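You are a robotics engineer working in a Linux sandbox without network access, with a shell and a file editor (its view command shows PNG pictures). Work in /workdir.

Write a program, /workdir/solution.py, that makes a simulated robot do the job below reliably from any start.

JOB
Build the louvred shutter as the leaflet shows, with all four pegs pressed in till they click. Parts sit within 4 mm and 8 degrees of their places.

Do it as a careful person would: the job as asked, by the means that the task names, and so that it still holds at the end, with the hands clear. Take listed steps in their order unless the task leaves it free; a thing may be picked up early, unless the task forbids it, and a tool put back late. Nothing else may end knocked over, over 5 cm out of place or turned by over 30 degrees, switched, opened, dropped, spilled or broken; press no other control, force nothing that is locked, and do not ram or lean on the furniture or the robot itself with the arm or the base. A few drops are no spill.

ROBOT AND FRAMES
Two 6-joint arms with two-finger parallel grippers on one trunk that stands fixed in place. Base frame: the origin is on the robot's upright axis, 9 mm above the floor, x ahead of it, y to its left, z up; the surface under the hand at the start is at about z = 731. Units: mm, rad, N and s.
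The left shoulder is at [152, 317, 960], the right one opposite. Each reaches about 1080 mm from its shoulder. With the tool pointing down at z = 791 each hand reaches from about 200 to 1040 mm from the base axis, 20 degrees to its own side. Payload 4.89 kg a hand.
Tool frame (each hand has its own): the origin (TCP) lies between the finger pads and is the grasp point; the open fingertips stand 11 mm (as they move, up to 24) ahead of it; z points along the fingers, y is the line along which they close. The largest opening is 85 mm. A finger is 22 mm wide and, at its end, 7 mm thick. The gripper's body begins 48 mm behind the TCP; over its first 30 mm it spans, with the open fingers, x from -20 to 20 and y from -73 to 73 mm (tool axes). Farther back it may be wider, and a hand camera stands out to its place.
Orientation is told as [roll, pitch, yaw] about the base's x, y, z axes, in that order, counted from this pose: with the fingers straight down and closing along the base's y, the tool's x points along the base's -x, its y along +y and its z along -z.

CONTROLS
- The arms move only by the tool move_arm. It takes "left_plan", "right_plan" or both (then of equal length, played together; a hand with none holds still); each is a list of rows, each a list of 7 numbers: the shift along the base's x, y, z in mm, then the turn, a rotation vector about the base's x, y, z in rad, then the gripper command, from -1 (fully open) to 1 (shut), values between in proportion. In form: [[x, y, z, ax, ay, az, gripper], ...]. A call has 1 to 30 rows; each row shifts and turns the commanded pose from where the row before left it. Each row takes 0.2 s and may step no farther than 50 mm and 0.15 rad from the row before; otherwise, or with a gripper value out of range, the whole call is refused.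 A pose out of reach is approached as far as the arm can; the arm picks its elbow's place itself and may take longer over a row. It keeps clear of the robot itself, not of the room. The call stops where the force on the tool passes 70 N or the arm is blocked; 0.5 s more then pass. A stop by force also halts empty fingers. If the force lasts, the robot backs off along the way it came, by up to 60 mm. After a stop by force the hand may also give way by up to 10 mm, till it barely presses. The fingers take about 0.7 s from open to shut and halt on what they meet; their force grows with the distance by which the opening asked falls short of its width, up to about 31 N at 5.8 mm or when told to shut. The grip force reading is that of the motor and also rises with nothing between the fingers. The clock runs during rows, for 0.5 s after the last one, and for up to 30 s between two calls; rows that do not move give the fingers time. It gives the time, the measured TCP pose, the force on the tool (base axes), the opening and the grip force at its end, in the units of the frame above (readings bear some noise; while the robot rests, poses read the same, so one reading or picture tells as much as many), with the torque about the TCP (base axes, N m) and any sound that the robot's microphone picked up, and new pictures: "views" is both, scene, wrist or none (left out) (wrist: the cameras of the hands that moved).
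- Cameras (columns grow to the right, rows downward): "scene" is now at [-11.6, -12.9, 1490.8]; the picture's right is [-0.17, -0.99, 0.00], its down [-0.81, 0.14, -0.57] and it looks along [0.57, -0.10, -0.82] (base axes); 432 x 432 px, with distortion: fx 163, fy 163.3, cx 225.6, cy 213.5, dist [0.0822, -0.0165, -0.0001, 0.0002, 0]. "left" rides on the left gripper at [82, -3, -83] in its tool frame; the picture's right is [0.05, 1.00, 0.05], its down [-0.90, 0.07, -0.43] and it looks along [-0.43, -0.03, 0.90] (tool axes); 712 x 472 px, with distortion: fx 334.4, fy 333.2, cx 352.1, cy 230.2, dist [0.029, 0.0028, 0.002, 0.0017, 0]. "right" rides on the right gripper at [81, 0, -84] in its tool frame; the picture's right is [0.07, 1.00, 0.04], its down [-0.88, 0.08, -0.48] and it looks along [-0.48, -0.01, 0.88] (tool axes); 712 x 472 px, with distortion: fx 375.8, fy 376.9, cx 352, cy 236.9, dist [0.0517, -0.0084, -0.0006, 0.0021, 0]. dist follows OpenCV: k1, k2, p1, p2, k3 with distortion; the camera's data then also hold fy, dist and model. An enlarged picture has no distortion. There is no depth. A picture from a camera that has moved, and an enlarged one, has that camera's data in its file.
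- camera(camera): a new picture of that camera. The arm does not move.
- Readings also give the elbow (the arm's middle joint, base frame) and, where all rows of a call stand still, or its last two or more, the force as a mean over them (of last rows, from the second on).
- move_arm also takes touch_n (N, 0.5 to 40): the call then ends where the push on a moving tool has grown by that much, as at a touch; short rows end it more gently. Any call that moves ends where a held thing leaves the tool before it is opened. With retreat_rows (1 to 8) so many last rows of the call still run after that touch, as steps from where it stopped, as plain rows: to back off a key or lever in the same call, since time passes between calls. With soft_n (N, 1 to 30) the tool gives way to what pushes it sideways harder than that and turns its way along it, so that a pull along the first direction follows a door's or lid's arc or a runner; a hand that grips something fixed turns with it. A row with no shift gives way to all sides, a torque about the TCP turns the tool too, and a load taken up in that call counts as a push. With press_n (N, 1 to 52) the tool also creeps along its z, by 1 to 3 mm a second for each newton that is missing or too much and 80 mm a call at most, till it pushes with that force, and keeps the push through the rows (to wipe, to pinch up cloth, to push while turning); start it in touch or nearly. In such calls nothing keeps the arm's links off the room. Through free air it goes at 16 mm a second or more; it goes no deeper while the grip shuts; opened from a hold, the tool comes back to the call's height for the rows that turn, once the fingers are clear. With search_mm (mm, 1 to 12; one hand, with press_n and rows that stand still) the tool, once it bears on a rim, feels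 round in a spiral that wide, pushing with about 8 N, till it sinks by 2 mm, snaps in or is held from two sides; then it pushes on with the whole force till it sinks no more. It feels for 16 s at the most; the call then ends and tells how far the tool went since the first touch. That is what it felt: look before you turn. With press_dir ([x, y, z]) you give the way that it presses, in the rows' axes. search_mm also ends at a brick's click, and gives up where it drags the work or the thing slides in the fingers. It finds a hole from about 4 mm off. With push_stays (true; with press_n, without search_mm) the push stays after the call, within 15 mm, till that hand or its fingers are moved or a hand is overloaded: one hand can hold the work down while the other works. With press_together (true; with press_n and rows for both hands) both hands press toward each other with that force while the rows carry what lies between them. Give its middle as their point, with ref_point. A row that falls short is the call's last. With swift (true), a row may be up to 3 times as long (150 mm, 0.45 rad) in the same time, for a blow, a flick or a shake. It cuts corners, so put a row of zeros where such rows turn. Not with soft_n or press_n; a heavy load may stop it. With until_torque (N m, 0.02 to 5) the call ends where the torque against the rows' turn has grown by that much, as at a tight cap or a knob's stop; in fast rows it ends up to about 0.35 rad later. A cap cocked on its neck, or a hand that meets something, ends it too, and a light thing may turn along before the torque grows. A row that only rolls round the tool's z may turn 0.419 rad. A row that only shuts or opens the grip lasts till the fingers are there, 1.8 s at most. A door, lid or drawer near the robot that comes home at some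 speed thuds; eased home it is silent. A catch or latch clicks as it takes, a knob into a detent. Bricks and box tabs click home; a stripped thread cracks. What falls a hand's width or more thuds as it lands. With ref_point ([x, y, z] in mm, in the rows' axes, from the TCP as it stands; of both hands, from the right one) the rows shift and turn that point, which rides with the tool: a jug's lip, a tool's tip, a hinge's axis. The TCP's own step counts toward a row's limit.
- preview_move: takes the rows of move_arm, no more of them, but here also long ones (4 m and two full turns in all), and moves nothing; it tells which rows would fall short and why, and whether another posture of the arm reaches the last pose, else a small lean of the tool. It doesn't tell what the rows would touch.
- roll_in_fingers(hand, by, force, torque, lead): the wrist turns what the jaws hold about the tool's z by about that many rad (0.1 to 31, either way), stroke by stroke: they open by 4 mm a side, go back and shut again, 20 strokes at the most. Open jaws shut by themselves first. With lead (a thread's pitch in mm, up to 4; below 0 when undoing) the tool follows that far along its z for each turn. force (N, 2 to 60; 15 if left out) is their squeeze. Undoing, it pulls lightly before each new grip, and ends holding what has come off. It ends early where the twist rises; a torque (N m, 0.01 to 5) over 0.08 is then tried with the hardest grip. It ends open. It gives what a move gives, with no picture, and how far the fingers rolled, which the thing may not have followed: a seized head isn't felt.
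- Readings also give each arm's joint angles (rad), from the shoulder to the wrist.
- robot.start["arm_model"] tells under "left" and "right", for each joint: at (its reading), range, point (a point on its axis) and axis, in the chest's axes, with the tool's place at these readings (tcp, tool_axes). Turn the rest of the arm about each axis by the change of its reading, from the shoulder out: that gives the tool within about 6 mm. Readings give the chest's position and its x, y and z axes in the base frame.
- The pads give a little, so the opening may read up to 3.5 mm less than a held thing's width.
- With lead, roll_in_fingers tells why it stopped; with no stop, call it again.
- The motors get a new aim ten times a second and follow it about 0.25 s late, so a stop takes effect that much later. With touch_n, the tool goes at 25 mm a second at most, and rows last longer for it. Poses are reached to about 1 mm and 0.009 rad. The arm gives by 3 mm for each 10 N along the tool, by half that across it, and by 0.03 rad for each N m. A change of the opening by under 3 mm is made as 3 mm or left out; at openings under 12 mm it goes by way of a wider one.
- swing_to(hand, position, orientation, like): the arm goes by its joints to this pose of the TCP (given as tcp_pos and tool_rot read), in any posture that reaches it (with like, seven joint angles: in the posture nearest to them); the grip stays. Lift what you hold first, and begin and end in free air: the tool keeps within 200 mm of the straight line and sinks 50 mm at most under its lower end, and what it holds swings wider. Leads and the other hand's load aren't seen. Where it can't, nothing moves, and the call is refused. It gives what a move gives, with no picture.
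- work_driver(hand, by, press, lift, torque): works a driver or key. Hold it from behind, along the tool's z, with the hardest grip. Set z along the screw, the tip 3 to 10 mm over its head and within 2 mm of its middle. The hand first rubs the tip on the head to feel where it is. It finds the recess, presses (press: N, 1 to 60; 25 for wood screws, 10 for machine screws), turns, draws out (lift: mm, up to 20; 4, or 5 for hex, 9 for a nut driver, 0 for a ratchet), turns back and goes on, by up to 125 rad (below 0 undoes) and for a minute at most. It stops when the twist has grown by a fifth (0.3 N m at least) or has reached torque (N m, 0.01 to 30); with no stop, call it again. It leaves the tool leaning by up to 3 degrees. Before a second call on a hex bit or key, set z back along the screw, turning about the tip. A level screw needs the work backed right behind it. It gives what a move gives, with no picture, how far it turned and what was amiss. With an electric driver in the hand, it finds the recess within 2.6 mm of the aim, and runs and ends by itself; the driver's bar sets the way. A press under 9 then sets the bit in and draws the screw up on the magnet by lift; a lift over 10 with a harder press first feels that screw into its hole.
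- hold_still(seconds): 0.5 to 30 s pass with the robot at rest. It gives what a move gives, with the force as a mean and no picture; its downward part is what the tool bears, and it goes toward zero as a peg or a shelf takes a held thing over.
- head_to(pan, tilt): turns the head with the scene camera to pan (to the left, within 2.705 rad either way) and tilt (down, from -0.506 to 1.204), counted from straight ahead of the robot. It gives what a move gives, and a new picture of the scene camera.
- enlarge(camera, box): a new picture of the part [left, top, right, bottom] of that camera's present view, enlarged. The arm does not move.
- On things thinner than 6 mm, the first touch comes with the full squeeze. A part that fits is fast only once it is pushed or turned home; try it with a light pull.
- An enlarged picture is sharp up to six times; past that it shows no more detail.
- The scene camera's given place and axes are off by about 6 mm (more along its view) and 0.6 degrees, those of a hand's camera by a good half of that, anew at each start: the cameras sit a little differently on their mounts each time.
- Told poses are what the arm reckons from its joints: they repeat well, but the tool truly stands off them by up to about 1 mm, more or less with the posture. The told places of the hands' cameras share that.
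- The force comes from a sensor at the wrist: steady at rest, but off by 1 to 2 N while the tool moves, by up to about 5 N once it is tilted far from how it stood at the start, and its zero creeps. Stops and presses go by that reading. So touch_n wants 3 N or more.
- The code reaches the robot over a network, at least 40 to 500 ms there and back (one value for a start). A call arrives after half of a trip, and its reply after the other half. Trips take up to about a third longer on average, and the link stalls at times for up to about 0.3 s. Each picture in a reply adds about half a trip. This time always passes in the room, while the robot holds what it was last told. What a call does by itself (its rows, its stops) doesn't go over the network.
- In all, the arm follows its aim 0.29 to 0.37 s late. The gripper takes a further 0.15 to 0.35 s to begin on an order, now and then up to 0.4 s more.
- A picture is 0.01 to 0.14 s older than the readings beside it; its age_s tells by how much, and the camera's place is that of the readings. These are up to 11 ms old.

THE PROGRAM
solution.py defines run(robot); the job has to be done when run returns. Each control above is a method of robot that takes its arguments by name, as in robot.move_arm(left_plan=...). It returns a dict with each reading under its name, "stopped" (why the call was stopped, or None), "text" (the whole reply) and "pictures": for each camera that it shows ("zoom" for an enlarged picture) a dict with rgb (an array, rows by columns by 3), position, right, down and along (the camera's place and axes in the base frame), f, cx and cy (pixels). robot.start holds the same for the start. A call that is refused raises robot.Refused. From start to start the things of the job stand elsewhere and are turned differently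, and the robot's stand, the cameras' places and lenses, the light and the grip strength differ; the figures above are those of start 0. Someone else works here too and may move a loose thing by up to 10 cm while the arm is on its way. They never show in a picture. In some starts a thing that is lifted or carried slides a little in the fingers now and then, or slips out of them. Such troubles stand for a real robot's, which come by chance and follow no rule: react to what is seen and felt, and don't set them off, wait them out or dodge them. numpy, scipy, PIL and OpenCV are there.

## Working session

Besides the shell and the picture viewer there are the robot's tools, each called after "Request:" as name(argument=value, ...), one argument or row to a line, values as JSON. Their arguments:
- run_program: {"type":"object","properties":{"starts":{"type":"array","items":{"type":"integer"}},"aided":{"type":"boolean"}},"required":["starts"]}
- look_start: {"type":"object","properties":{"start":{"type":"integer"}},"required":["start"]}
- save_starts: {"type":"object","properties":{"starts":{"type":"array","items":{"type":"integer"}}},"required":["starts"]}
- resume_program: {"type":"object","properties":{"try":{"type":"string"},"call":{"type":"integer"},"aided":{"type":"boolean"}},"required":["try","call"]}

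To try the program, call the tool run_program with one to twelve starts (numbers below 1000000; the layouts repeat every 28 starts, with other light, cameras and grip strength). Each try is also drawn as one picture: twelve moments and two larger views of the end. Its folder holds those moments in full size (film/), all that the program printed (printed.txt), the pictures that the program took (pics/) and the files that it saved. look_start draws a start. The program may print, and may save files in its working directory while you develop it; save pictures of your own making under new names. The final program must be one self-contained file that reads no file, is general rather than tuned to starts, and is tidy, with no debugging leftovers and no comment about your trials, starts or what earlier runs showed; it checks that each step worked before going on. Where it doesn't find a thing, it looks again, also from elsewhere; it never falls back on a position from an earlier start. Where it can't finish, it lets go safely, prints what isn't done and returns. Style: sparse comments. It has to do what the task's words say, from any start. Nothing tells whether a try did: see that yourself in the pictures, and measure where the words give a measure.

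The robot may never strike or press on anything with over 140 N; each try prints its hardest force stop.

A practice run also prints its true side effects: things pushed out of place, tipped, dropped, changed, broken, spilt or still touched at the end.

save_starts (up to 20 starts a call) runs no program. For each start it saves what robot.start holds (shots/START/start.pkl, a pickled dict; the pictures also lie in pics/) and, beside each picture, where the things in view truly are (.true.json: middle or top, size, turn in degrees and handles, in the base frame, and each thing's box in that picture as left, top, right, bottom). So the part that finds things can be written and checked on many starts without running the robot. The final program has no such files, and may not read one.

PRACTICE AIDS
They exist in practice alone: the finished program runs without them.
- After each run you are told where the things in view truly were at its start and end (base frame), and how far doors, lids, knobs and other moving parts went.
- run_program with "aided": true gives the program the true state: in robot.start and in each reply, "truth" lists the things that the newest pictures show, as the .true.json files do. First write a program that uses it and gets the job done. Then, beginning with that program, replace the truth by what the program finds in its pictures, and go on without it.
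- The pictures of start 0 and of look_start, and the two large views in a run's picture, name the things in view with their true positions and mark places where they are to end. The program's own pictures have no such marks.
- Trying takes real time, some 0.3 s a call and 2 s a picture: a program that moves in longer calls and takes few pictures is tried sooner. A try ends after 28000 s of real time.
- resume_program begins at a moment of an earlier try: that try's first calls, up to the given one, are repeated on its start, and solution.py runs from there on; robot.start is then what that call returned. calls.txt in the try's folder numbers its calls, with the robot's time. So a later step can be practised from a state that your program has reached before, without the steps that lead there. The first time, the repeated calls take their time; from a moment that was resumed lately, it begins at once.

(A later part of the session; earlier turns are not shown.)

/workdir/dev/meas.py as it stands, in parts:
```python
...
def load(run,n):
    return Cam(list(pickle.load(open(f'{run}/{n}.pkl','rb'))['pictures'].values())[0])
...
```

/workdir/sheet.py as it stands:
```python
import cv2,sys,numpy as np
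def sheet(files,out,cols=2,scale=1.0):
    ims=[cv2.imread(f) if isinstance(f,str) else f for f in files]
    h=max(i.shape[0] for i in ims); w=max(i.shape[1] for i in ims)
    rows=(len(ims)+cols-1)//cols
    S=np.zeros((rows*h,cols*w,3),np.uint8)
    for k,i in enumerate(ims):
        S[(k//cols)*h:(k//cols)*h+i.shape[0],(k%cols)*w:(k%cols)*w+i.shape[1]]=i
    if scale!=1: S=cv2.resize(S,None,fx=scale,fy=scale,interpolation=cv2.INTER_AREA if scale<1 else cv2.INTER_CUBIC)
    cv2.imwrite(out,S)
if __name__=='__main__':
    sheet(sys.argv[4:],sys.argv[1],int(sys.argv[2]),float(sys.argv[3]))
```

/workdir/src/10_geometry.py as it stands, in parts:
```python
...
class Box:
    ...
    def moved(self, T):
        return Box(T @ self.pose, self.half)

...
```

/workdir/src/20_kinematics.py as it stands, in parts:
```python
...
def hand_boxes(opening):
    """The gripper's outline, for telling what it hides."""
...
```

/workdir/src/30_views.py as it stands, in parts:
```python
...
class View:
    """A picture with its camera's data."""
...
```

Request:
run_program(
  starts=[126,127,128,129,131,132,133,134,135,136,137,139],
  aided=true,
)

```text
start 126: the program ran to its end; ended at 100 s after 59 calls; force stops 0; side effects: none; picture: runs/010_start126/film.png
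truly, at the start (base frame, mm): white shutter frame middle [886.0, -42.0, 754.0], turned -72.0 degrees; teal slat middle [755.0, 416.0, 761.0], turned 99.0 degrees; teal slat middle [760.0, 380.0, 761.0], turned 99.0 degrees; teal slat middle [766.0, 345.0, 761.0], turned 99.0 degrees; teal slat middle [771.0, 309.0, 761.0], turned 99.0 degrees; teal slat middle [777.0, 274.0, 761.0], turned 99.0 degrees; teal slat middle [783.0, 238.0, 761.0], turned 99.0 degrees; teal slat middle [788.0, 203.0, 761.0], turned 99.0 degrees; teal slat middle [794.0, 167.0, 761.0], turned 99.0 degrees; white cover strip middle [892.0, -247.0, 755.0], turned -163.0 degrees; white cover strip middle [900.0, -329.0, 755.0], turned -167.0 degrees; wooden peg middle [981.0, -458.0, 739.0], turned -158.0 degrees; wooden peg middle [885.0, -397.0, 763.0], turned 125.0 degrees; wooden peg middle [944.0, -384.0, 763.0], turned 155.0 degrees; wooden peg middle [1077.0, -248.0, 739.0], turned 61.0 degrees; slat board middle [774.0, 292.0, 743.0], turned -81.0 degrees
truly, at the end (base frame, mm): white shutter frame middle [886.0, -42.0, 754.0], turned -72.0 degrees; teal slat middle [755.0, 416.0, 761.0], turned 99.0 degrees; teal slat middle [760.0, 380.0, 761.0], turned 99.0 degrees; teal slat middle [766.0, 345.0, 761.0], turned 99.0 degrees; teal slat middle [771.0, 309.0, 761.0], turned 99.0 degrees; teal slat middle [777.0, 274.0, 761.0], turned 99.0 degrees; teal slat middle [783.0, 238.0, 761.0], turned 99.0 degrees; teal slat middle [788.0, 203.0, 761.0], turned 99.0 degrees; teal slat middle [794.0, 167.0, 761.0], turned 99.0 degrees; white cover strip middle [892.0, -247.0, 755.0], turned -163.0 degrees; white cover strip middle [900.0, -329.0, 755.0], turned -167.0 degrees;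 wooden peg middle [981.0, -458.0, 739.0], turned -158.0 degrees; wooden peg middle [1077.0, -248.0, 739.0], turned 61.0 degrees
{} True

start 127: the program ran to its end; ended at 104 s after 59 calls; force stops 0; side effects: none; picture: runs/010_start127/film.png
truly, at the start (base frame, mm): white shutter frame middle [801.0, 105.0, 765.0], turned -87.0 degrees; teal slat middle [1020.0, -169.0, 772.0], turned 3.0 degrees; teal slat middle [984.0, -171.0, 772.0], turned 3.0 degrees; teal slat middle [948.0, -172.0, 772.0], turned 3.0 degrees; teal slat middle [912.0, -174.0, 772.0], turned 3.0 degrees; teal slat middle [876.0, -176.0, 772.0], turned 3.0 degrees; teal slat middle [840.0, -178.0, 772.0], turned 3.0 degrees; teal slat middle [804.0, -179.0, 772.0], turned 3.0 degrees; teal slat middle [768.0, -181.0, 772.0], turned 3.0 degrees; white cover strip middle [753.0, 430.0, 766.0], turned 106.0 degrees; white cover strip middle [827.0, 461.0, 766.0], turned 98.0 degrees; wooden peg middle [886.0, 436.0, 773.0], turned 162.0 degrees; wooden peg middle [869.0, 494.0, 773.0], turned 41.0 degrees; wooden peg middle [974.0, -315.0, 750.0], turned -105.0 degrees
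truly, at the end (base frame, mm): white shutter frame middle [801.0, 105.0, 765.0], turned -87.0 degrees; teal slat middle [1020.0, -169.0, 772.0], turned 3.0 degrees; teal slat middle [984.0, -171.0, 772.0], turned 3.0 degrees; teal slat middle [948.0, -172.0, 772.0], turned 3.0 degrees; teal slat middle [912.0, -174.0, 772.0], turned 3.0 degrees; white cover strip middle [753.0, 430.0, 766.0], turned 106.0 degrees; white cover strip middle [827.0, 461.0, 766.0], turned 98.0 degrees; wooden peg middle [924.0, 409.0, 759.0], turned 4.0 degrees; wooden peg middle [886.0, 436.0, 773.0], turned 162.0 degrees; wooden peg middle [869.0, 494.0, 773.0], turned 41.0 degrees; wooden peg middle [974.0, -315.0, 750.0], turned -105.0 degrees
stopped in row 5 (right hand): the arm was blocked; the commanded pose is now the measured one
stopped in row 18 (right hand): the arm was blocked; the commanded pose is now the measured one
{} True

start 128: the program ran to its end; ended at 95 s after 59 calls; force stops 0; side effects: none; picture: runs/010_start128/film.png
truly, at the start (base frame, mm): white shutter frame middle [815.0, -40.0, 770.0], turned -162.0 degrees; teal slat middle [713.0, -345.0, 777.0], turned -172.0 degrees; teal slat middle [748.0, -340.0, 777.0], turned -172.0 degrees; teal slat middle [784.0, -335.0, 777.0], turned -172.0 degrees; teal slat middle [819.0, -329.0, 777.0], turned -172.0 degrees; teal slat middle [855.0, -324.0, 777.0], turned -172.0 degrees; teal slat middle [891.0, -319.0, 777.0], turned -172.0 degrees; teal slat middle [926.0, -314.0, 777.0], turned -172.0 degrees; teal slat middle [962.0, -308.0, 777.0], turned -172.0 degrees; white cover strip middle [880.0, 307.0, 771.0], turned 90.0 degrees; white cover strip middle [802.0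, 331.0, 771.0], turned 87.0 degrees; wooden peg middle [691.0, -478.0, 755.0], turned -123.0 degrees; wooden peg middle [715.0, 336.0, 776.0], turned -125.0 degrees; wooden peg middle [741.0, 280.0, 778.0], turned 13.0 degrees; peg board middle [795.0, 313.0, 765.0], turned -177.0 degrees
truly, at the end (base frame, mm): white shutter frame middle [815.0, -40.0, 770.0], turned -162.0 degrees; teal slat middle [713.0, -345.0, 777.0], turned -172.0 degrees; teal slat middle [748.0, -340.0, 777.0], turned -172.0 degrees; teal slat middle [784.0, -335.0, 777.0], turned -172.0 degrees; teal slat middle [819.0, -329.0, 777.0], turned -172.0 degrees; teal slat middle [855.0, -324.0, 777.0], turned -172.0 degrees; teal slat middle [891.0, -319.0, 777.0], turned -172.0 degrees; white cover strip middle [880.0, 307.0, 771.0], turned 90.0 degrees; white cover strip middle [802.0, 331.0, 771.0], turned 87.0 degrees; wooden peg middle [691.0, -478.0, 755.0], turned -123.0 degrees; wooden peg middle [741.0, 280.0, 778.0], turned 13.0 degrees; wooden peg middle [826.0, -448.0, 755.0], turned -86.0 degrees
{} True

start 129: the program ran to its end; ended at 94 s after 59 calls; force stops 0; side effects: none; picture: runs/010_start129/film.png
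truly, at the start (base frame, mm): white shutter frame middle [821.0, 239.0, 769.0], turned 106.0 degrees; teal slat middle [956.0, -19.0, 776.0], turned -158.0 degrees; teal slat middle [923.0, -33.0, 776.0], turned 22.0 degrees; teal slat middle [889.0, -46.0, 776.0], turned 22.0 degrees; teal slat middle [856.0, -60.0, 776.0], turned 22.0 degrees; teal slat middle [822.0, -74.0, 776.0], turned 22.0 degrees; teal slat middle [789.0, -87.0, 776.0], turned 22.0 degrees; teal slat middle [756.0, -101.0, 776.0], turned 22.0 degrees; teal slat middle [722.0, -114.0, 776.0], turned 22.0 degrees; white cover strip middle [636.0, 529.0, 770.0], turned 108.0 degrees; white cover strip middle [699.0, 550.0, 770.0], turned 104.0 degrees; wooden peg middle [825.0, 458.0, 764.0], turned -160.0 degrees; wooden peg middle [768.0, 542.0, 777.0], turned 148.0 degrees; wooden peg middle [907.0, -186.0, 754.0], turned -178.0 degrees; slat board middle [839.0, -67.0, 758.0], turned -158.0 degrees; peg board middle [706.0, 553.0, 764.0], turned 18.0 degrees
truly, at the end (base frame, mm): white shutter frame middle [821.0, 239.0, 769.0], turned 106.0 degrees; teal slat middle [923.0, -33.0, 776.0], turned 22.0 degrees; teal slat middle [889.0, -46.0, 776.0], turned 22.0 degrees; teal slat middle [856.0, -60.0, 776.0], turned 22.0 degrees; teal slat middle [822.0, -74.0, 776.0], turned 22.0 degrees; white cover strip middle [636.0, 529.0, 770.0], turned 108.0 degrees; white cover strip middle [699.0, 550.0, 770.0], turned 104.0 degrees; wooden peg middle [825.0, 458.0, 764.0], turned -160.0 degrees; wooden peg middle [768.0, 542.0, 777.0], turned 148.0 degrees; wooden peg middle [770.0, 598.0, 777.0], turned 160.0 degrees; wooden peg middle [907.0, -186.0, 754.0], turned -178.0 degrees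; peg board middle [706.0, 553.0, 764.0], turned 18.0 degrees
stopped in row 15 (right hand): the arm was blocked (forearm on something outside); the commanded pose is now the measured one
stopped in row 17 (right hand): the arm was blocked (forearm on something outside); the commanded pose is now the measured one
{} True

start 131: the program ran to its end; ended at 112 s after 63 calls; force stops 0; side effects: none; picture: runs/010_start131/film.png
truly, at the start (base frame, mm): white shutter frame middle [846.0, -55.0, 769.0], turned -95.0 degrees; teal slat middle [861.0, 420.0, 776.0], turned 87.0 degrees; teal slat middle [859.0, 384.0, 776.0], turned 87.0 degrees; teal slat middle [857.0, 349.0, 776.0], turned 87.0 degrees; teal slat middle [855.0, 313.0, 776.0], turned 87.0 degrees; teal slat middle [853.0, 277.0, 776.0], turned 87.0 degrees; teal slat middle [850.0, 241.0, 776.0], turned 87.0 degrees; teal slat middle [848.0, 205.0, 776.0], turned 86.0 degrees; teal slat middle [846.0, 169.0, 776.0], turned 87.0 degrees; white cover strip middle [794.0, -292.0, 770.0], turned 155.0 degrees; white cover strip middle [796.0, -381.0, 770.0], turned 159.0 degrees; wooden peg middle [627.0, -118.0, 754.0], turned 57.0 degrees; wooden peg middle [753.0, -419.0, 778.0], turned -44.0 degrees; wooden peg middle [790.0, -451.0, 777.0], turned -163.0 degrees; wooden peg middle [642.0, -387.0, 760.0], turned -171.0 degrees; peg board middle [798.0, -376.0, 764.0], turned -108.0 degrees
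truly, at the end (base frame, mm): white shutter frame middle [846.0, -55.0, 769.0], turned -95.0 degrees; teal slat middle [861.0, 420.0, 776.0], turned 87.0 degrees; teal slat middle [859.0, 384.0, 776.0], turned 87.0 degrees; teal slat middle [857.0, 349.0, 776.0], turned 87.0 degrees; teal slat middle [855.0, 313.0, 776.0], turned 87.0 degrees; teal slat middle [853.0, 277.0, 776.0], turned 87.0 degrees; teal slat middle [850.0, 241.0, 776.0], turned 87.0 degrees; teal slat middle [848.0, 205.0, 776.0], turned 86.0 degrees; teal slat middle [846.0, 169.0, 776.0], turned 87.0 degrees; white cover strip middle [796.0, -381.0, 770.0], turned 159.0 degrees; wooden peg middle [753.0, -419.0, 778.0], turned -44.0 degrees; wooden peg middle [790.0, -451.0, 777.0], turned -163.0 degrees; wooden peg middle [642.0, -387.0, 760.0], turned -171.0 degrees
{} True

start 132: the program ran to its end; ended at 102 s after 59 calls; force stops 0; side effects: none; picture: runs/010_start132/film.png
truly, at the start (base frame, mm): white shutter frame middle [780.0, 141.0, 769.0], turned 15.0 degrees; teal slat middle [661.0, 544.0, 776.0], turned 112.0 degrees; teal slat middle [674.0, 511.0, 776.0], turned 112.0 degrees; teal slat middle [687.0, 477.0, 776.0], turned 112.0 degrees; teal slat middle [701.0, 444.0, 776.0], turned 112.0 degrees; teal slat middle [714.0, 410.0, 776.0], turned 112.0 degrees; teal slat middle [727.0, 377.0, 776.0], turned 112.0 degrees; teal slat middle [741.0, 344.0, 776.0], turned 112.0 degrees; teal slat middle [754.0, 310.0, 776.0], turned 112.0 degrees; white cover strip middle [825.0, -96.0, 770.0], turned -163.0 degrees; white cover strip middle [866.0, -153.0, 770.0], turned -162.0 degrees; wooden peg middle [761.0, -335.0, 754.0], turned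 147.0 degrees; wooden peg middle [863.0, -233.0, 778.0], turned -68.0 degrees; wooden peg middle [914.0, -192.0, 778.0], turned -116.0 degrees; wooden peg middle [988.0, -288.0, 754.0], turned -48.0 degrees; peg board middle [870.0, -171.0, 764.0], turned -68.0 degrees
truly, at the end (base frame, mm): white shutter frame middle [780.0, 141.0, 769.0], turned 15.0 degrees; teal slat middle [661.0, 544.0, 776.0], turned 112.0 degrees; teal slat middle [674.0, 511.0, 776.0], turned 112.0 degrees; teal slat middle [687.0, 477.0, 776.0], turned 112.0 degrees; teal slat middle [701.0, 444.0, 776.0], turned 112.0 degrees; teal slat middle [714.0, 410.0, 776.0], turned 112.0 degrees; teal slat middle [727.0, 377.0, 776.0], turned 112.0 degrees; teal slat middle [741.0, 344.0, 776.0], turned 112.0 degrees; teal slat middle [754.0, 310.0, 776.0], turned 112.0 degrees; wooden peg middle [988.0, -288.0, 754.0], turned -48.0 degrees; folded red t-shirt middle [575.0, 828.0, 778.0], turned -76.0 degrees; folded red t-shirt middle [587.0, 823.0, 756.0], turned -78.0 degrees
{} True

start 133: the program ran to its end; ended at 110 s after 63 calls; force stops 0; side effects: none; picture: runs/010_start133/film.png
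truly, at the start (base frame, mm): white shutter frame middle [870.0, -9.0, 758.0], turned -82.0 degrees; teal slat middle [770.0, 437.0, 765.0], turned 91.0 degrees; teal slat middle [771.0, 401.0, 765.0], turned 91.0 degrees; teal slat middle [771.0, 365.0, 765.0], turned 91.0 degrees; teal slat middle [772.0, 329.0, 765.0], turned 91.0 degrees; teal slat middle [773.0, 293.0, 765.0], turned 91.0 degrees; teal slat middle [774.0, 257.0, 765.0], turned 91.0 degrees; teal slat middle [775.0, 221.0, 765.0], turned 91.0 degrees; teal slat middle [776.0, 185.0, 765.0], turned 91.0 degrees; white cover strip middle [906.0, -231.0, 759.0], turned 6.0 degrees; white cover strip middle [962.0, -294.0, 759.0], turned 4.0 degrees; wooden peg middle [850.0, -398.0, 753.0], turned 62.0 degrees; wooden peg middle [891.0, -363.0, 767.0], turned 13.0 degrees; wooden peg middle [940.0, -377.0, 766.0], turned -155.0 degrees; wooden peg middle [999.0, -445.0, 743.0], turned -143.0 degrees; slat board middle [773.0, 311.0, 747.0], turned -89.0 degrees
truly, at the end (base frame, mm): white shutter frame middle [870.0, -9.0, 758.0], turned -82.0 degrees; teal slat middle [770.0, 437.0, 765.0], turned 91.0 degrees; teal slat middle [771.0, 401.0, 765.0], turned 91.0 degrees; teal slat middle [771.0, 365.0, 765.0], turned 91.0 degrees; teal slat middle [772.0, 329.0, 765.0], turned 91.0 degrees; teal slat middle [773.0, 293.0, 765.0], turned 91.0 degrees; teal slat middle [774.0, 257.0, 765.0], turned 91.0 degrees; teal slat middle [775.0, 221.0, 765.0], turned 91.0 degrees; teal slat middle [776.0, 185.0, 765.0], turned 91.0 degrees; wooden peg middle [850.0, -398.0, 753.0], turned 62.0 degrees; wooden peg middle [940.0, -377.0, 766.0], turned -155.0 degrees; wooden peg middle [999.0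, -445.0, 743.0], turned -143.0 degrees
{} True

start 134: the program ran to its end; ended at 112 s after 59 calls; force stops 0; side effects: none; picture: runs/010_start134/film.png
truly, at the start (base frame, mm): white shutter frame middle [788.0, -88.0, 770.0], turned -96.0 degrees; teal slat middle [852.0, 367.0, 777.0], turned 77.0 degrees; teal slat middle [844.0, 332.0, 777.0], turned 78.0 degrees; teal slat middle [837.0, 297.0, 777.0], turned 78.0 degrees; teal slat middle [829.0, 261.0, 777.0], turned 78.0 degrees; teal slat middle [821.0, 226.0, 777.0], turned 78.0 degrees; teal slat middle [814.0, 191.0, 777.0], turned 78.0 degrees; teal slat middle [806.0, 156.0, 777.0], turned 78.0 degrees; teal slat middle [798.0, 121.0, 777.0], turned 78.0 degrees; white cover strip middle [721.0, -299.0, 771.0], turned 168.0 degrees; white cover strip middle [744.0, -390.0, 771.0], turned 170.0 degrees; wooden peg middle [572.0, -316.0, 755.0], turned 131.0 degrees; wooden peg middle [701.0, -437.0, 779.0], turned 19.0 degrees; wooden peg middle [761.0, -439.0, 779.0], turned 117.0 degrees; wooden peg middle [712.0, -470.0, 765.0], turned 60.0 degrees; peg board middle [733.0, -383.0, 765.0], turned -92.0 degrees
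truly, at the end (base frame, mm): white shutter frame middle [788.0, -88.0, 770.0], turned -96.0 degrees; teal slat middle [852.0, 367.0, 777.0], turned 77.0 degrees; teal slat middle [844.0, 332.0, 777.0], turned 78.0 degrees; teal slat middle [837.0, 297.0, 777.0], turned 78.0 degrees; teal slat middle [829.0, 261.0, 777.0], turned 78.0 degrees; teal slat middle [821.0, 226.0, 777.0], turned 78.0 degrees; teal slat middle [814.0, 191.0, 777.0], turned 78.0 degrees; teal slat middle [806.0, 156.0, 777.0], turned 78.0 degrees; teal slat middle [798.0, 121.0, 777.0], turned 78.0 degrees; white cover strip middle [744.0, -390.0, 771.0], turned 170.0 degrees; wooden peg middle [572.0, -316.0, 755.0], turned 131.0 degrees; wooden peg middle [701.0, -437.0, 779.0], turned 19.0 degrees; wooden peg middle [761.0, -439.0, 779.0], turned 117.0 degrees; wooden peg middle [712.0, -470.0, 765.0], turned 60.0 degrees
{} True

start 135: the program ran to its end; ended at 93 s after 59 calls; force stops 0; side effects: none; picture: runs/010_start135/film.png
truly, at the start (base frame, mm): white shutter frame middle [805.0, -105.0, 768.0], turned -92.0 degrees; teal slat middle [821.0, 341.0, 775.0], turned 91.0 degrees; teal slat middle [822.0, 305.0, 775.0], turned 91.0 degrees; teal slat middle [822.0, 269.0, 775.0], turned 91.0 degrees; teal slat middle [823.0, 233.0, 775.0], turned 91.0 degrees; teal slat middle [824.0, 197.0, 775.0], turned 91.0 degrees; teal slat middle [825.0, 161.0, 775.0], turned 91.0 degrees; teal slat middle [826.0, 125.0, 775.0], turned 91.0 degrees; teal slat middle [826.0, 89.0, 775.0], turned 91.0 degrees; white cover strip middle [830.0, -337.0, 761.0], turned -7.0 degrees; white cover strip middle [798.0, -420.0, 769.0], turned -20.0 degrees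; wooden peg middle [894.0, -531.0, 763.0], turned 136.0 degrees; wooden peg middle [621.0, -257.0, 753.0], turned -18.0 degrees; peg board middle [787.0, -436.0, 763.0], turned -97.0 degrees; slat board middle [824.0, 215.0, 757.0], turned -89.0 degrees
truly, at the end (base frame, mm): white shutter frame middle [805.0, -105.0, 768.0], turned -92.0 degrees; teal slat middle [821.0, 341.0, 775.0], turned 91.0 degrees; teal slat middle [822.0, 305.0, 775.0], turned 91.0 degrees; teal slat middle [822.0, 269.0, 775.0], turned 91.0 degrees; teal slat middle [823.0, 233.0, 775.0], turned 91.0 degrees; teal slat middle [824.0, 197.0, 775.0], turned 91.0 degrees; teal slat middle [825.0, 161.0, 775.0], turned 91.0 degrees; teal slat middle [826.0, 125.0, 775.0], turned 91.0 degrees; teal slat middle [826.0, 89.0, 775.0], turned 91.0 degrees; white cover strip middle [830.0, -337.0, 761.0], turned -7.0 degrees; white cover strip middle [798.0, -420.0, 769.0], turned -20.0 degrees; wooden peg middle [894.0, -531.0, 763.0], turned 136.0 degrees; wooden peg middle [750.0, -487.0, 776.0], turned -97.0 degrees; wooden peg middle [799.0, -516.0, 774.0], turned 177.0 degrees; wooden peg middle [621.0, -257.0, 753.0], turned -18.0 degrees
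{} True

start 136: the program ran to its end; ended at 104 s after 62 calls; force stops 0; side effects: none; picture: runs/010_start136/film.png
truly, at the start (base frame, mm): white shutter frame middle [805.0, 39.0, 753.0], turned -79.0 degrees; teal slat middle [721.0, 473.0, 760.0], turned 101.0 degrees; teal slat middle [728.0, 437.0, 760.0], turned 101.0 degrees; teal slat middle [735.0, 402.0, 760.0], turned 101.0 degrees; teal slat middle [741.0, 366.0, 760.0], turned 101.0 degrees; teal slat middle [748.0, 331.0, 760.0], turned 101.0 degrees; teal slat middle [755.0, 296.0, 760.0], turned 101.0 degrees; teal slat middle [761.0, 260.0, 760.0], turned -80.0 degrees; teal slat middle [768.0, 225.0, 760.0], turned -79.0 degrees; white cover strip middle [842.0, -207.0, 754.0], turned -169.0 degrees; white cover strip middle [863.0, -286.0, 754.0], turned -170.0 degrees; wooden peg middle [963.0, -127.0, 738.0], turned 156.0 degrees; wooden peg middle [837.0, -340.0, 761.0], turned 32.0 degrees; wooden peg middle [890.0, -350.0, 761.0], turned 15.0 degrees; wooden peg middle [1036.0, -207.0, 738.0], turned 85.0 degrees; slat board middle [745.0, 349.0, 742.0], turned -79.0 degrees
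truly, at the end (base frame, mm): white shutter frame middle [805.0, 39.0, 753.0], turned -79.0 degrees; teal slat middle [721.0, 473.0, 760.0], turned 101.0 degrees; teal slat middle [728.0, 437.0, 760.0], turned 101.0 degrees; teal slat middle [735.0, 402.0, 760.0], turned 101.0 degrees; teal slat middle [741.0, 366.0, 760.0], turned 101.0 degrees; teal slat middle [748.0, 331.0, 760.0], turned 101.0 degrees; teal slat middle [755.0, 296.0, 760.0], turned 101.0 degrees; teal slat middle [761.0, 260.0, 760.0], turned -80.0 degrees; teal slat middle [768.0, 225.0, 760.0], turned -79.0 degrees; white cover strip middle [842.0, -207.0, 754.0], turned -169.0 degrees; white cover strip middle [863.0, -286.0, 754.0], turned -170.0 degrees; wooden peg middle [1036.0, -207.0, 738.0], turned 85.0 degrees
{} True

start 137: the program ran to its end; ended at 110 s after 59 calls; force stops 0; side effects: none; picture: runs/010_start137/film.png
truly, at the start (base frame, mm): white shutter frame middle [847.0, -78.0, 764.0], turned -88.0 degrees; teal slat middle [769.0, 400.0, 771.0], turned 107.0 degrees; teal slat middle [779.0, 365.0, 771.0], turned 107.0 degrees; teal slat middle [789.0, 331.0, 771.0], turned 107.0 degrees; teal slat middle [800.0, 296.0, 771.0], turned 107.0 degrees; teal slat middle [810.0, 262.0, 771.0], turned 107.0 degrees; teal slat middle [820.0, 228.0, 771.0], turned 107.0 degrees; teal slat middle [831.0, 193.0, 771.0], turned 107.0 degrees; teal slat middle [841.0, 159.0, 771.0], turned 107.0 degrees; white cover strip middle [828.0, -277.0, 765.0], turned 2.0 degrees; white cover strip middle [821.0, -347.0, 765.0], turned -175.0 degrees; wooden peg middle [750.0, -501.0, 749.0], turned -137.0 degrees; wooden peg middle [821.0, -413.0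, 772.0], turned -140.0 degrees; wooden peg middle [881.0, -410.0, 772.0], turned -129.0 degrees; wooden peg middle [869.0, -509.0, 749.0], turned -108.0 degrees; peg board middle [848.0, -357.0, 759.0], turned -87.0 degrees
truly, at the end (base frame, mm): white shutter frame middle [847.0, -78.0, 764.0], turned -88.0 degrees; teal slat middle [769.0, 400.0, 771.0], turned 107.0 degrees; teal slat middle [779.0, 365.0, 771.0], turned 107.0 degrees; teal slat middle [789.0, 331.0, 771.0], turned 107.0 degrees; teal slat middle [800.0, 296.0, 771.0], turned 107.0 degrees; teal slat middle [810.0, 262.0, 771.0], turned 107.0 degrees; teal slat middle [820.0, 228.0, 771.0], turned 107.0 degrees; teal slat middle [831.0, 193.0, 771.0], turned 107.0 degrees; teal slat middle [841.0, 159.0, 771.0], turned 107.0 degrees; wooden peg middle [750.0, -501.0, 749.0], turned -137.0 degrees; wooden peg middle [869.0, -509.0, 749.0], turned -108.0 degrees
{} True

start 139: the program ran to its end; ended at 103 s after 59 calls; force stops 0; side effects: none; picture: runs/010_start139/film.png
truly, at the start (base frame, mm): white shutter frame middle [837.0, 62.0, 758.0], turned -83.0 degrees; teal slat middle [673.0, -243.0, 765.0], turned -180.0 degrees; teal slat middle [709.0, -243.0, 765.0], turned -180.0 degrees; teal slat middle [745.0, -242.0, 765.0], turned -180.0 degrees; teal slat middle [781.0, -242.0, 765.0], turned -180.0 degrees; teal slat middle [817.0, -242.0, 765.0], turned -180.0 degrees; teal slat middle [853.0, -242.0, 765.0], turned -180.0 degrees; teal slat middle [889.0, -242.0, 765.0], turned -180.0 degrees; teal slat middle [925.0, -262.0, 765.0], turned -180.0 degrees; white cover strip middle [846.0, 422.0, 759.0], turned 76.0 degrees; white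 cover strip middle [776.0, 420.0, 759.0], turned 81.0 degrees; wooden peg middle [973.0, -302.0, 743.0], turned -75.0 degrees; wooden peg middle [718.0, 459.0, 766.0], turned 35.0 degrees; wooden peg middle [710.0, 399.0, 766.0], turned -5.0 degrees; wooden peg middle [623.0, -173.0, 743.0], turned -154.0 degrees; peg board middle [768.0, 421.0, 753.0], turned 171.0 degrees
truly, at the end (base frame, mm): white shutter frame middle [837.0, 62.0, 758.0], turned -83.0 degrees; teal slat middle [673.0, -243.0, 765.0], turned -180.0 degrees; teal slat middle [709.0, -243.0, 765.0], turned -180.0 degrees; teal slat middle [745.0, -242.0, 765.0], turned -180.0 degrees; white cover strip middle [846.0, 422.0, 759.0], turned 76.0 degrees; white cover strip middle [776.0, 420.0, 759.0], turned 81.0 degrees; wooden peg middle [718.0, 459.0, 766.0], turned 35.0 degrees; wooden peg middle [710.0, 399.0, 766.0], turned -5.0 degrees; wooden peg middle [623.0, -173.0, 743.0], turned -154.0 degrees
{} True
```

```bash
cd /workdir
cat runs/009_start113/calls.txt | head -8; python3 -c "
import pickle,numpy as np
for r in ('009_start113','010_start127','010_start129'):
    m,t=pickle.load(open(f'runs/{r}/meta.pkl','rb')); print(m[0]['T']['right'][:3,3],m[-1]['T']['right'][:3,3])
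"
python3 -c "
import cv2,glob
from sheet import sheet
fs=[sorted(glob.glob(f'runs/{r}/pics/*scene.png'))[1] for r in ('009_start113','010_start127','010_start129')]+[sorted(glob.glob(f'runs/{r}/film/*'))[-1] for r in ('009_start113','010_start127','010_start129')]
print(fs)
sheet(fs,'v/a.png',3,1.3)
"
```

```text
1 1.9 s move_arm
2 6.2 s move_arm
3 7.5 s head_to
4 8.1 s enlarge
5 8.5 s enlarge
6 8.9 s enlarge
7 9.4 s enlarge
8 9.8 s enlarge
[ 486.2 -501.  1042.7] [696.6 -13.7 863.7]
[ 399.  -582.7 1046.9] [ 947.5 -328.   889. ]
[ 475.4 -519.1 1035.8] [ 875.2 -185.8  894.3]
['runs/009_start113/pics/004_scene.png', 'runs/010_start127/pics/003_scene.png', 'runs/010_start129/pics/004_scene.png', 'runs/009_start113/film/11_112s.png', 'runs/010_start127/film/11_104s.png', 'runs/010_start129/film/11_94s.png']
```

View /workdir/v/a.png

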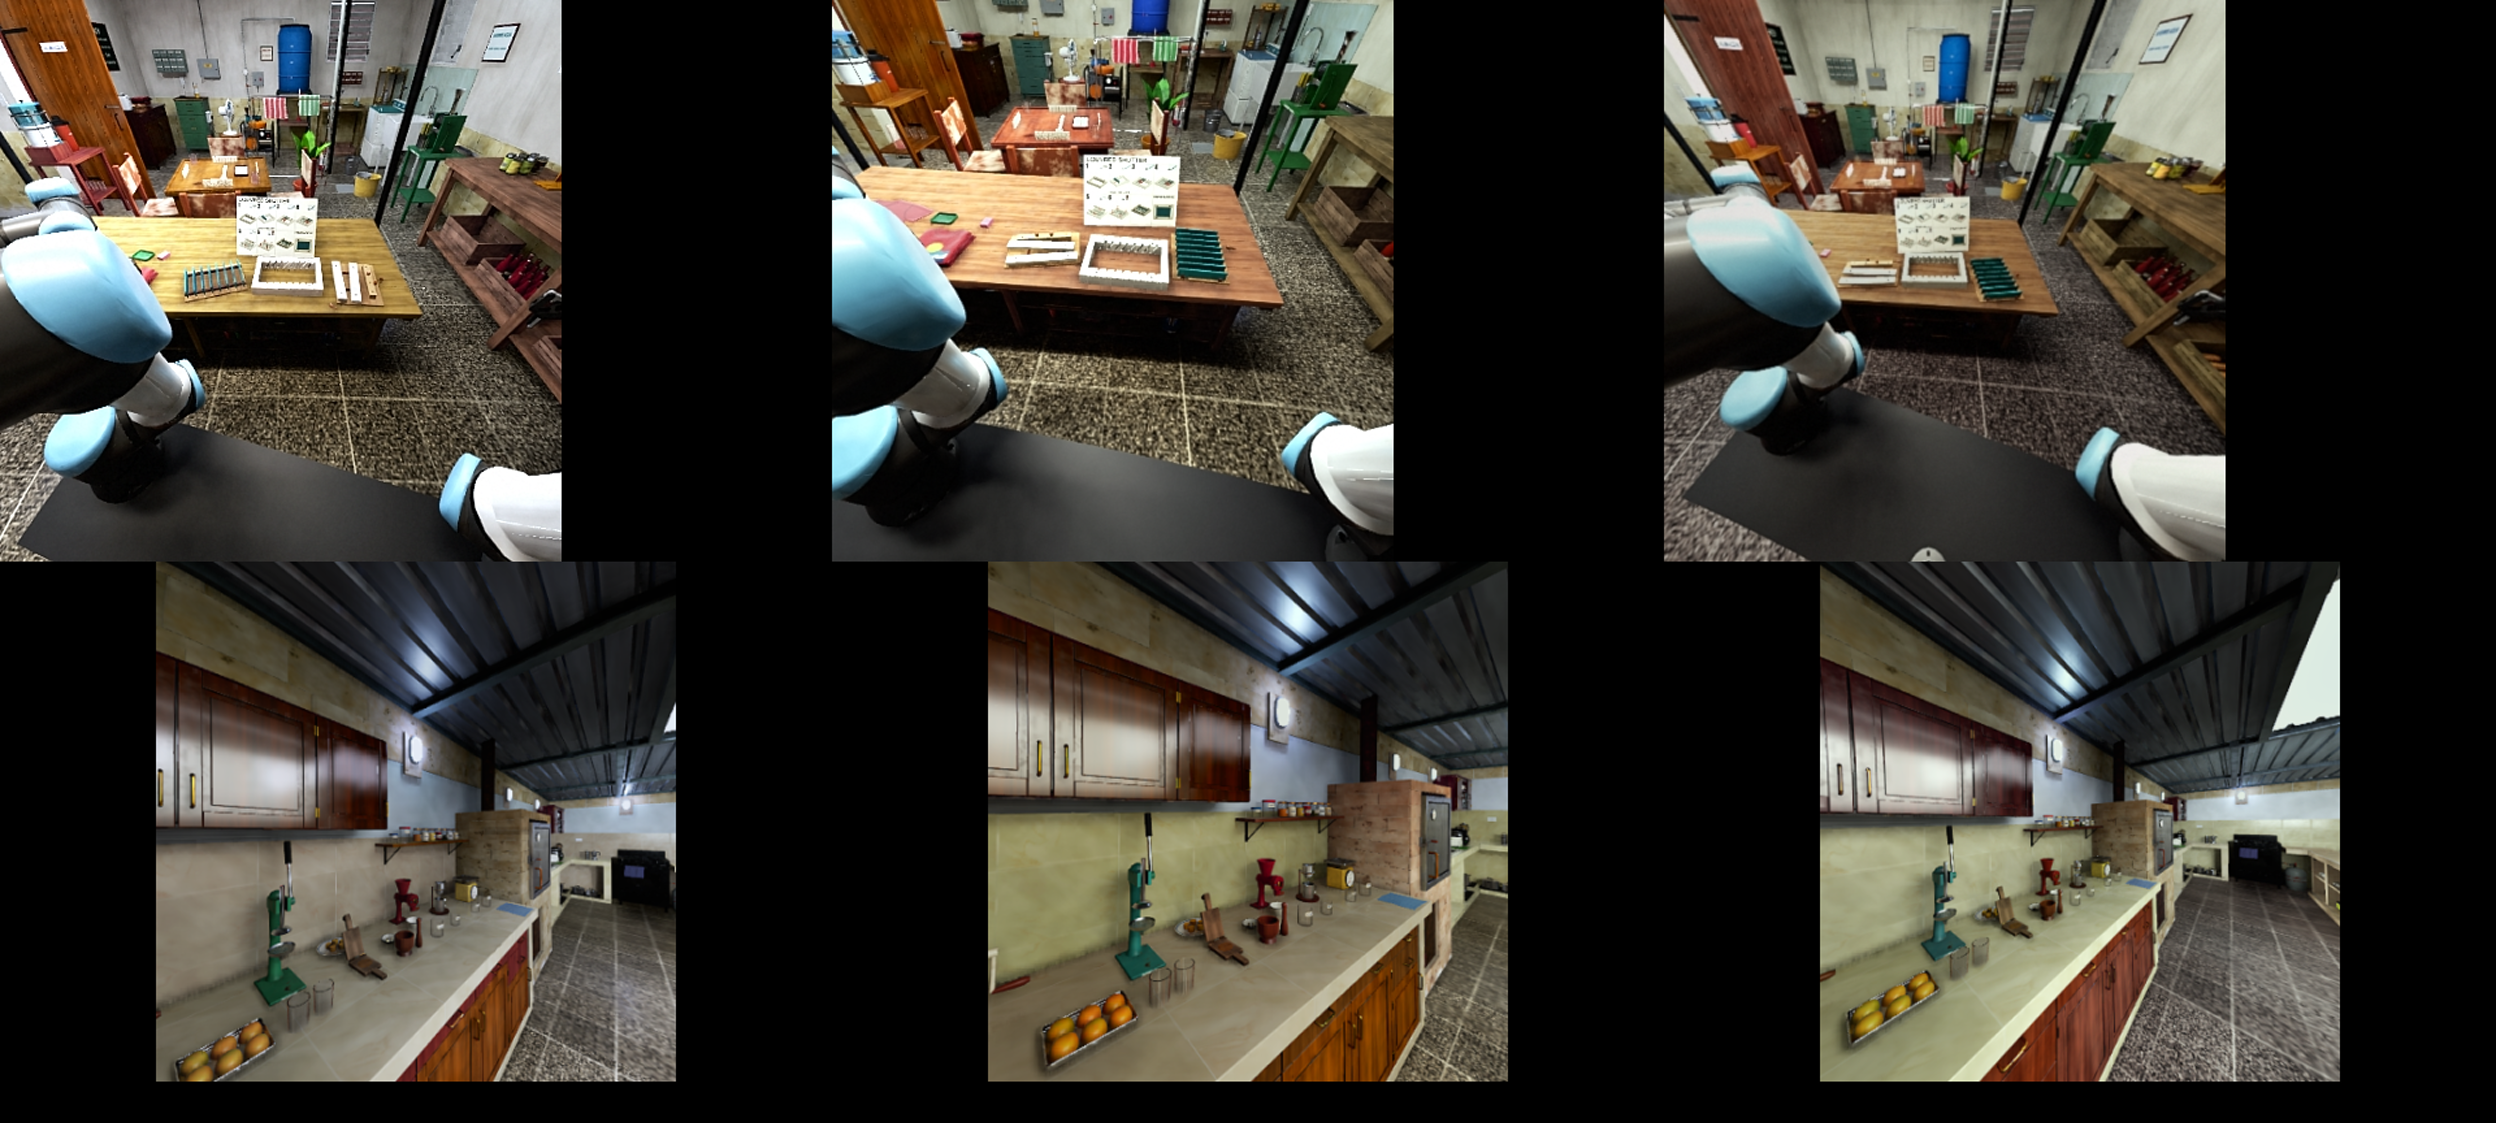

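```bash
cd /workdir
cat > dev/data.py <<'E'
import sys,os,glob,json,pickle
os.chdir('/workdir'); sys.path.insert(0,'/workdir')
from sheet import sheet
for f in sorted(glob.glob('src/*.py')): exec(compile(open(f).read(),f,'exec'))
np.set_printoptions(precision=2,suppress=True,linewidth=200)
STARTS=[s for s in range(112,140) if s not in(124,138)]
def pic(f):
    d=json.load(open(f[:-4]+'.json')); d['rgb']=cv2.imread(f)[:,:,::-1]
    return d
def load(s):
    r=[x for x in glob.glob(f'runs/0*_start{s}') if int(x[5:8])<=10][0]
    meta,truth=pickle.load(open(r+'/meta.pkl','rb'))
    fs=sorted(glob.glob(r+'/pics/*.png'))[3:]
    assert len(fs)==len(meta)
    vs=[]
    for f,m in zip(fs,meta):
        v=View(pic(f)); v.label=m['label'].split()[0]; v.T=m['T']; v.file=f
        v.cam=m['cam'] if m['cam']!='zoom' else (m['label'].split()+['scene'])[1]
        if v.cam!='scene': v.blinds=[b.moved(m['T'][v.cam]) for b in hand_boxes(85)]
        vs.append(v)
    return vs,truth
def bgr(v): return np.clip(v.image[:,:,::-1],0,255).astype(np.uint8).copy()
E
cat > dev/t1.py <<'E'
from data import *
rows=[];pg=[]
for s in STARTS:
    vs,tr=load(s)
    if s in(113,116,118,121,127,131): rows+=[bgr(v)[60:380] for v in vs if v.label=='tile']
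    pg+=[cv2.resize(bgr(v)[36:436,156:556],(180,180),interpolation=cv2.INTER_AREA) for v in vs if v.label=='peg']
sheet(rows,'v/a.png',4,0.8); sheet(pg,'v/b.png',9)
E
cd dev; python3 t1.py
```

```text
Traceback (most recent call last):
  File "/workdir/dev/t1.py", line 4, in <module>
    vs,tr=load(s)
          ~~~~^^^
  File "/workdir/dev/data.py", line 14, in load
    assert len(fs)==len(meta)
           ^^^^^^^^^^^^^^^^^^
AssertionError
```

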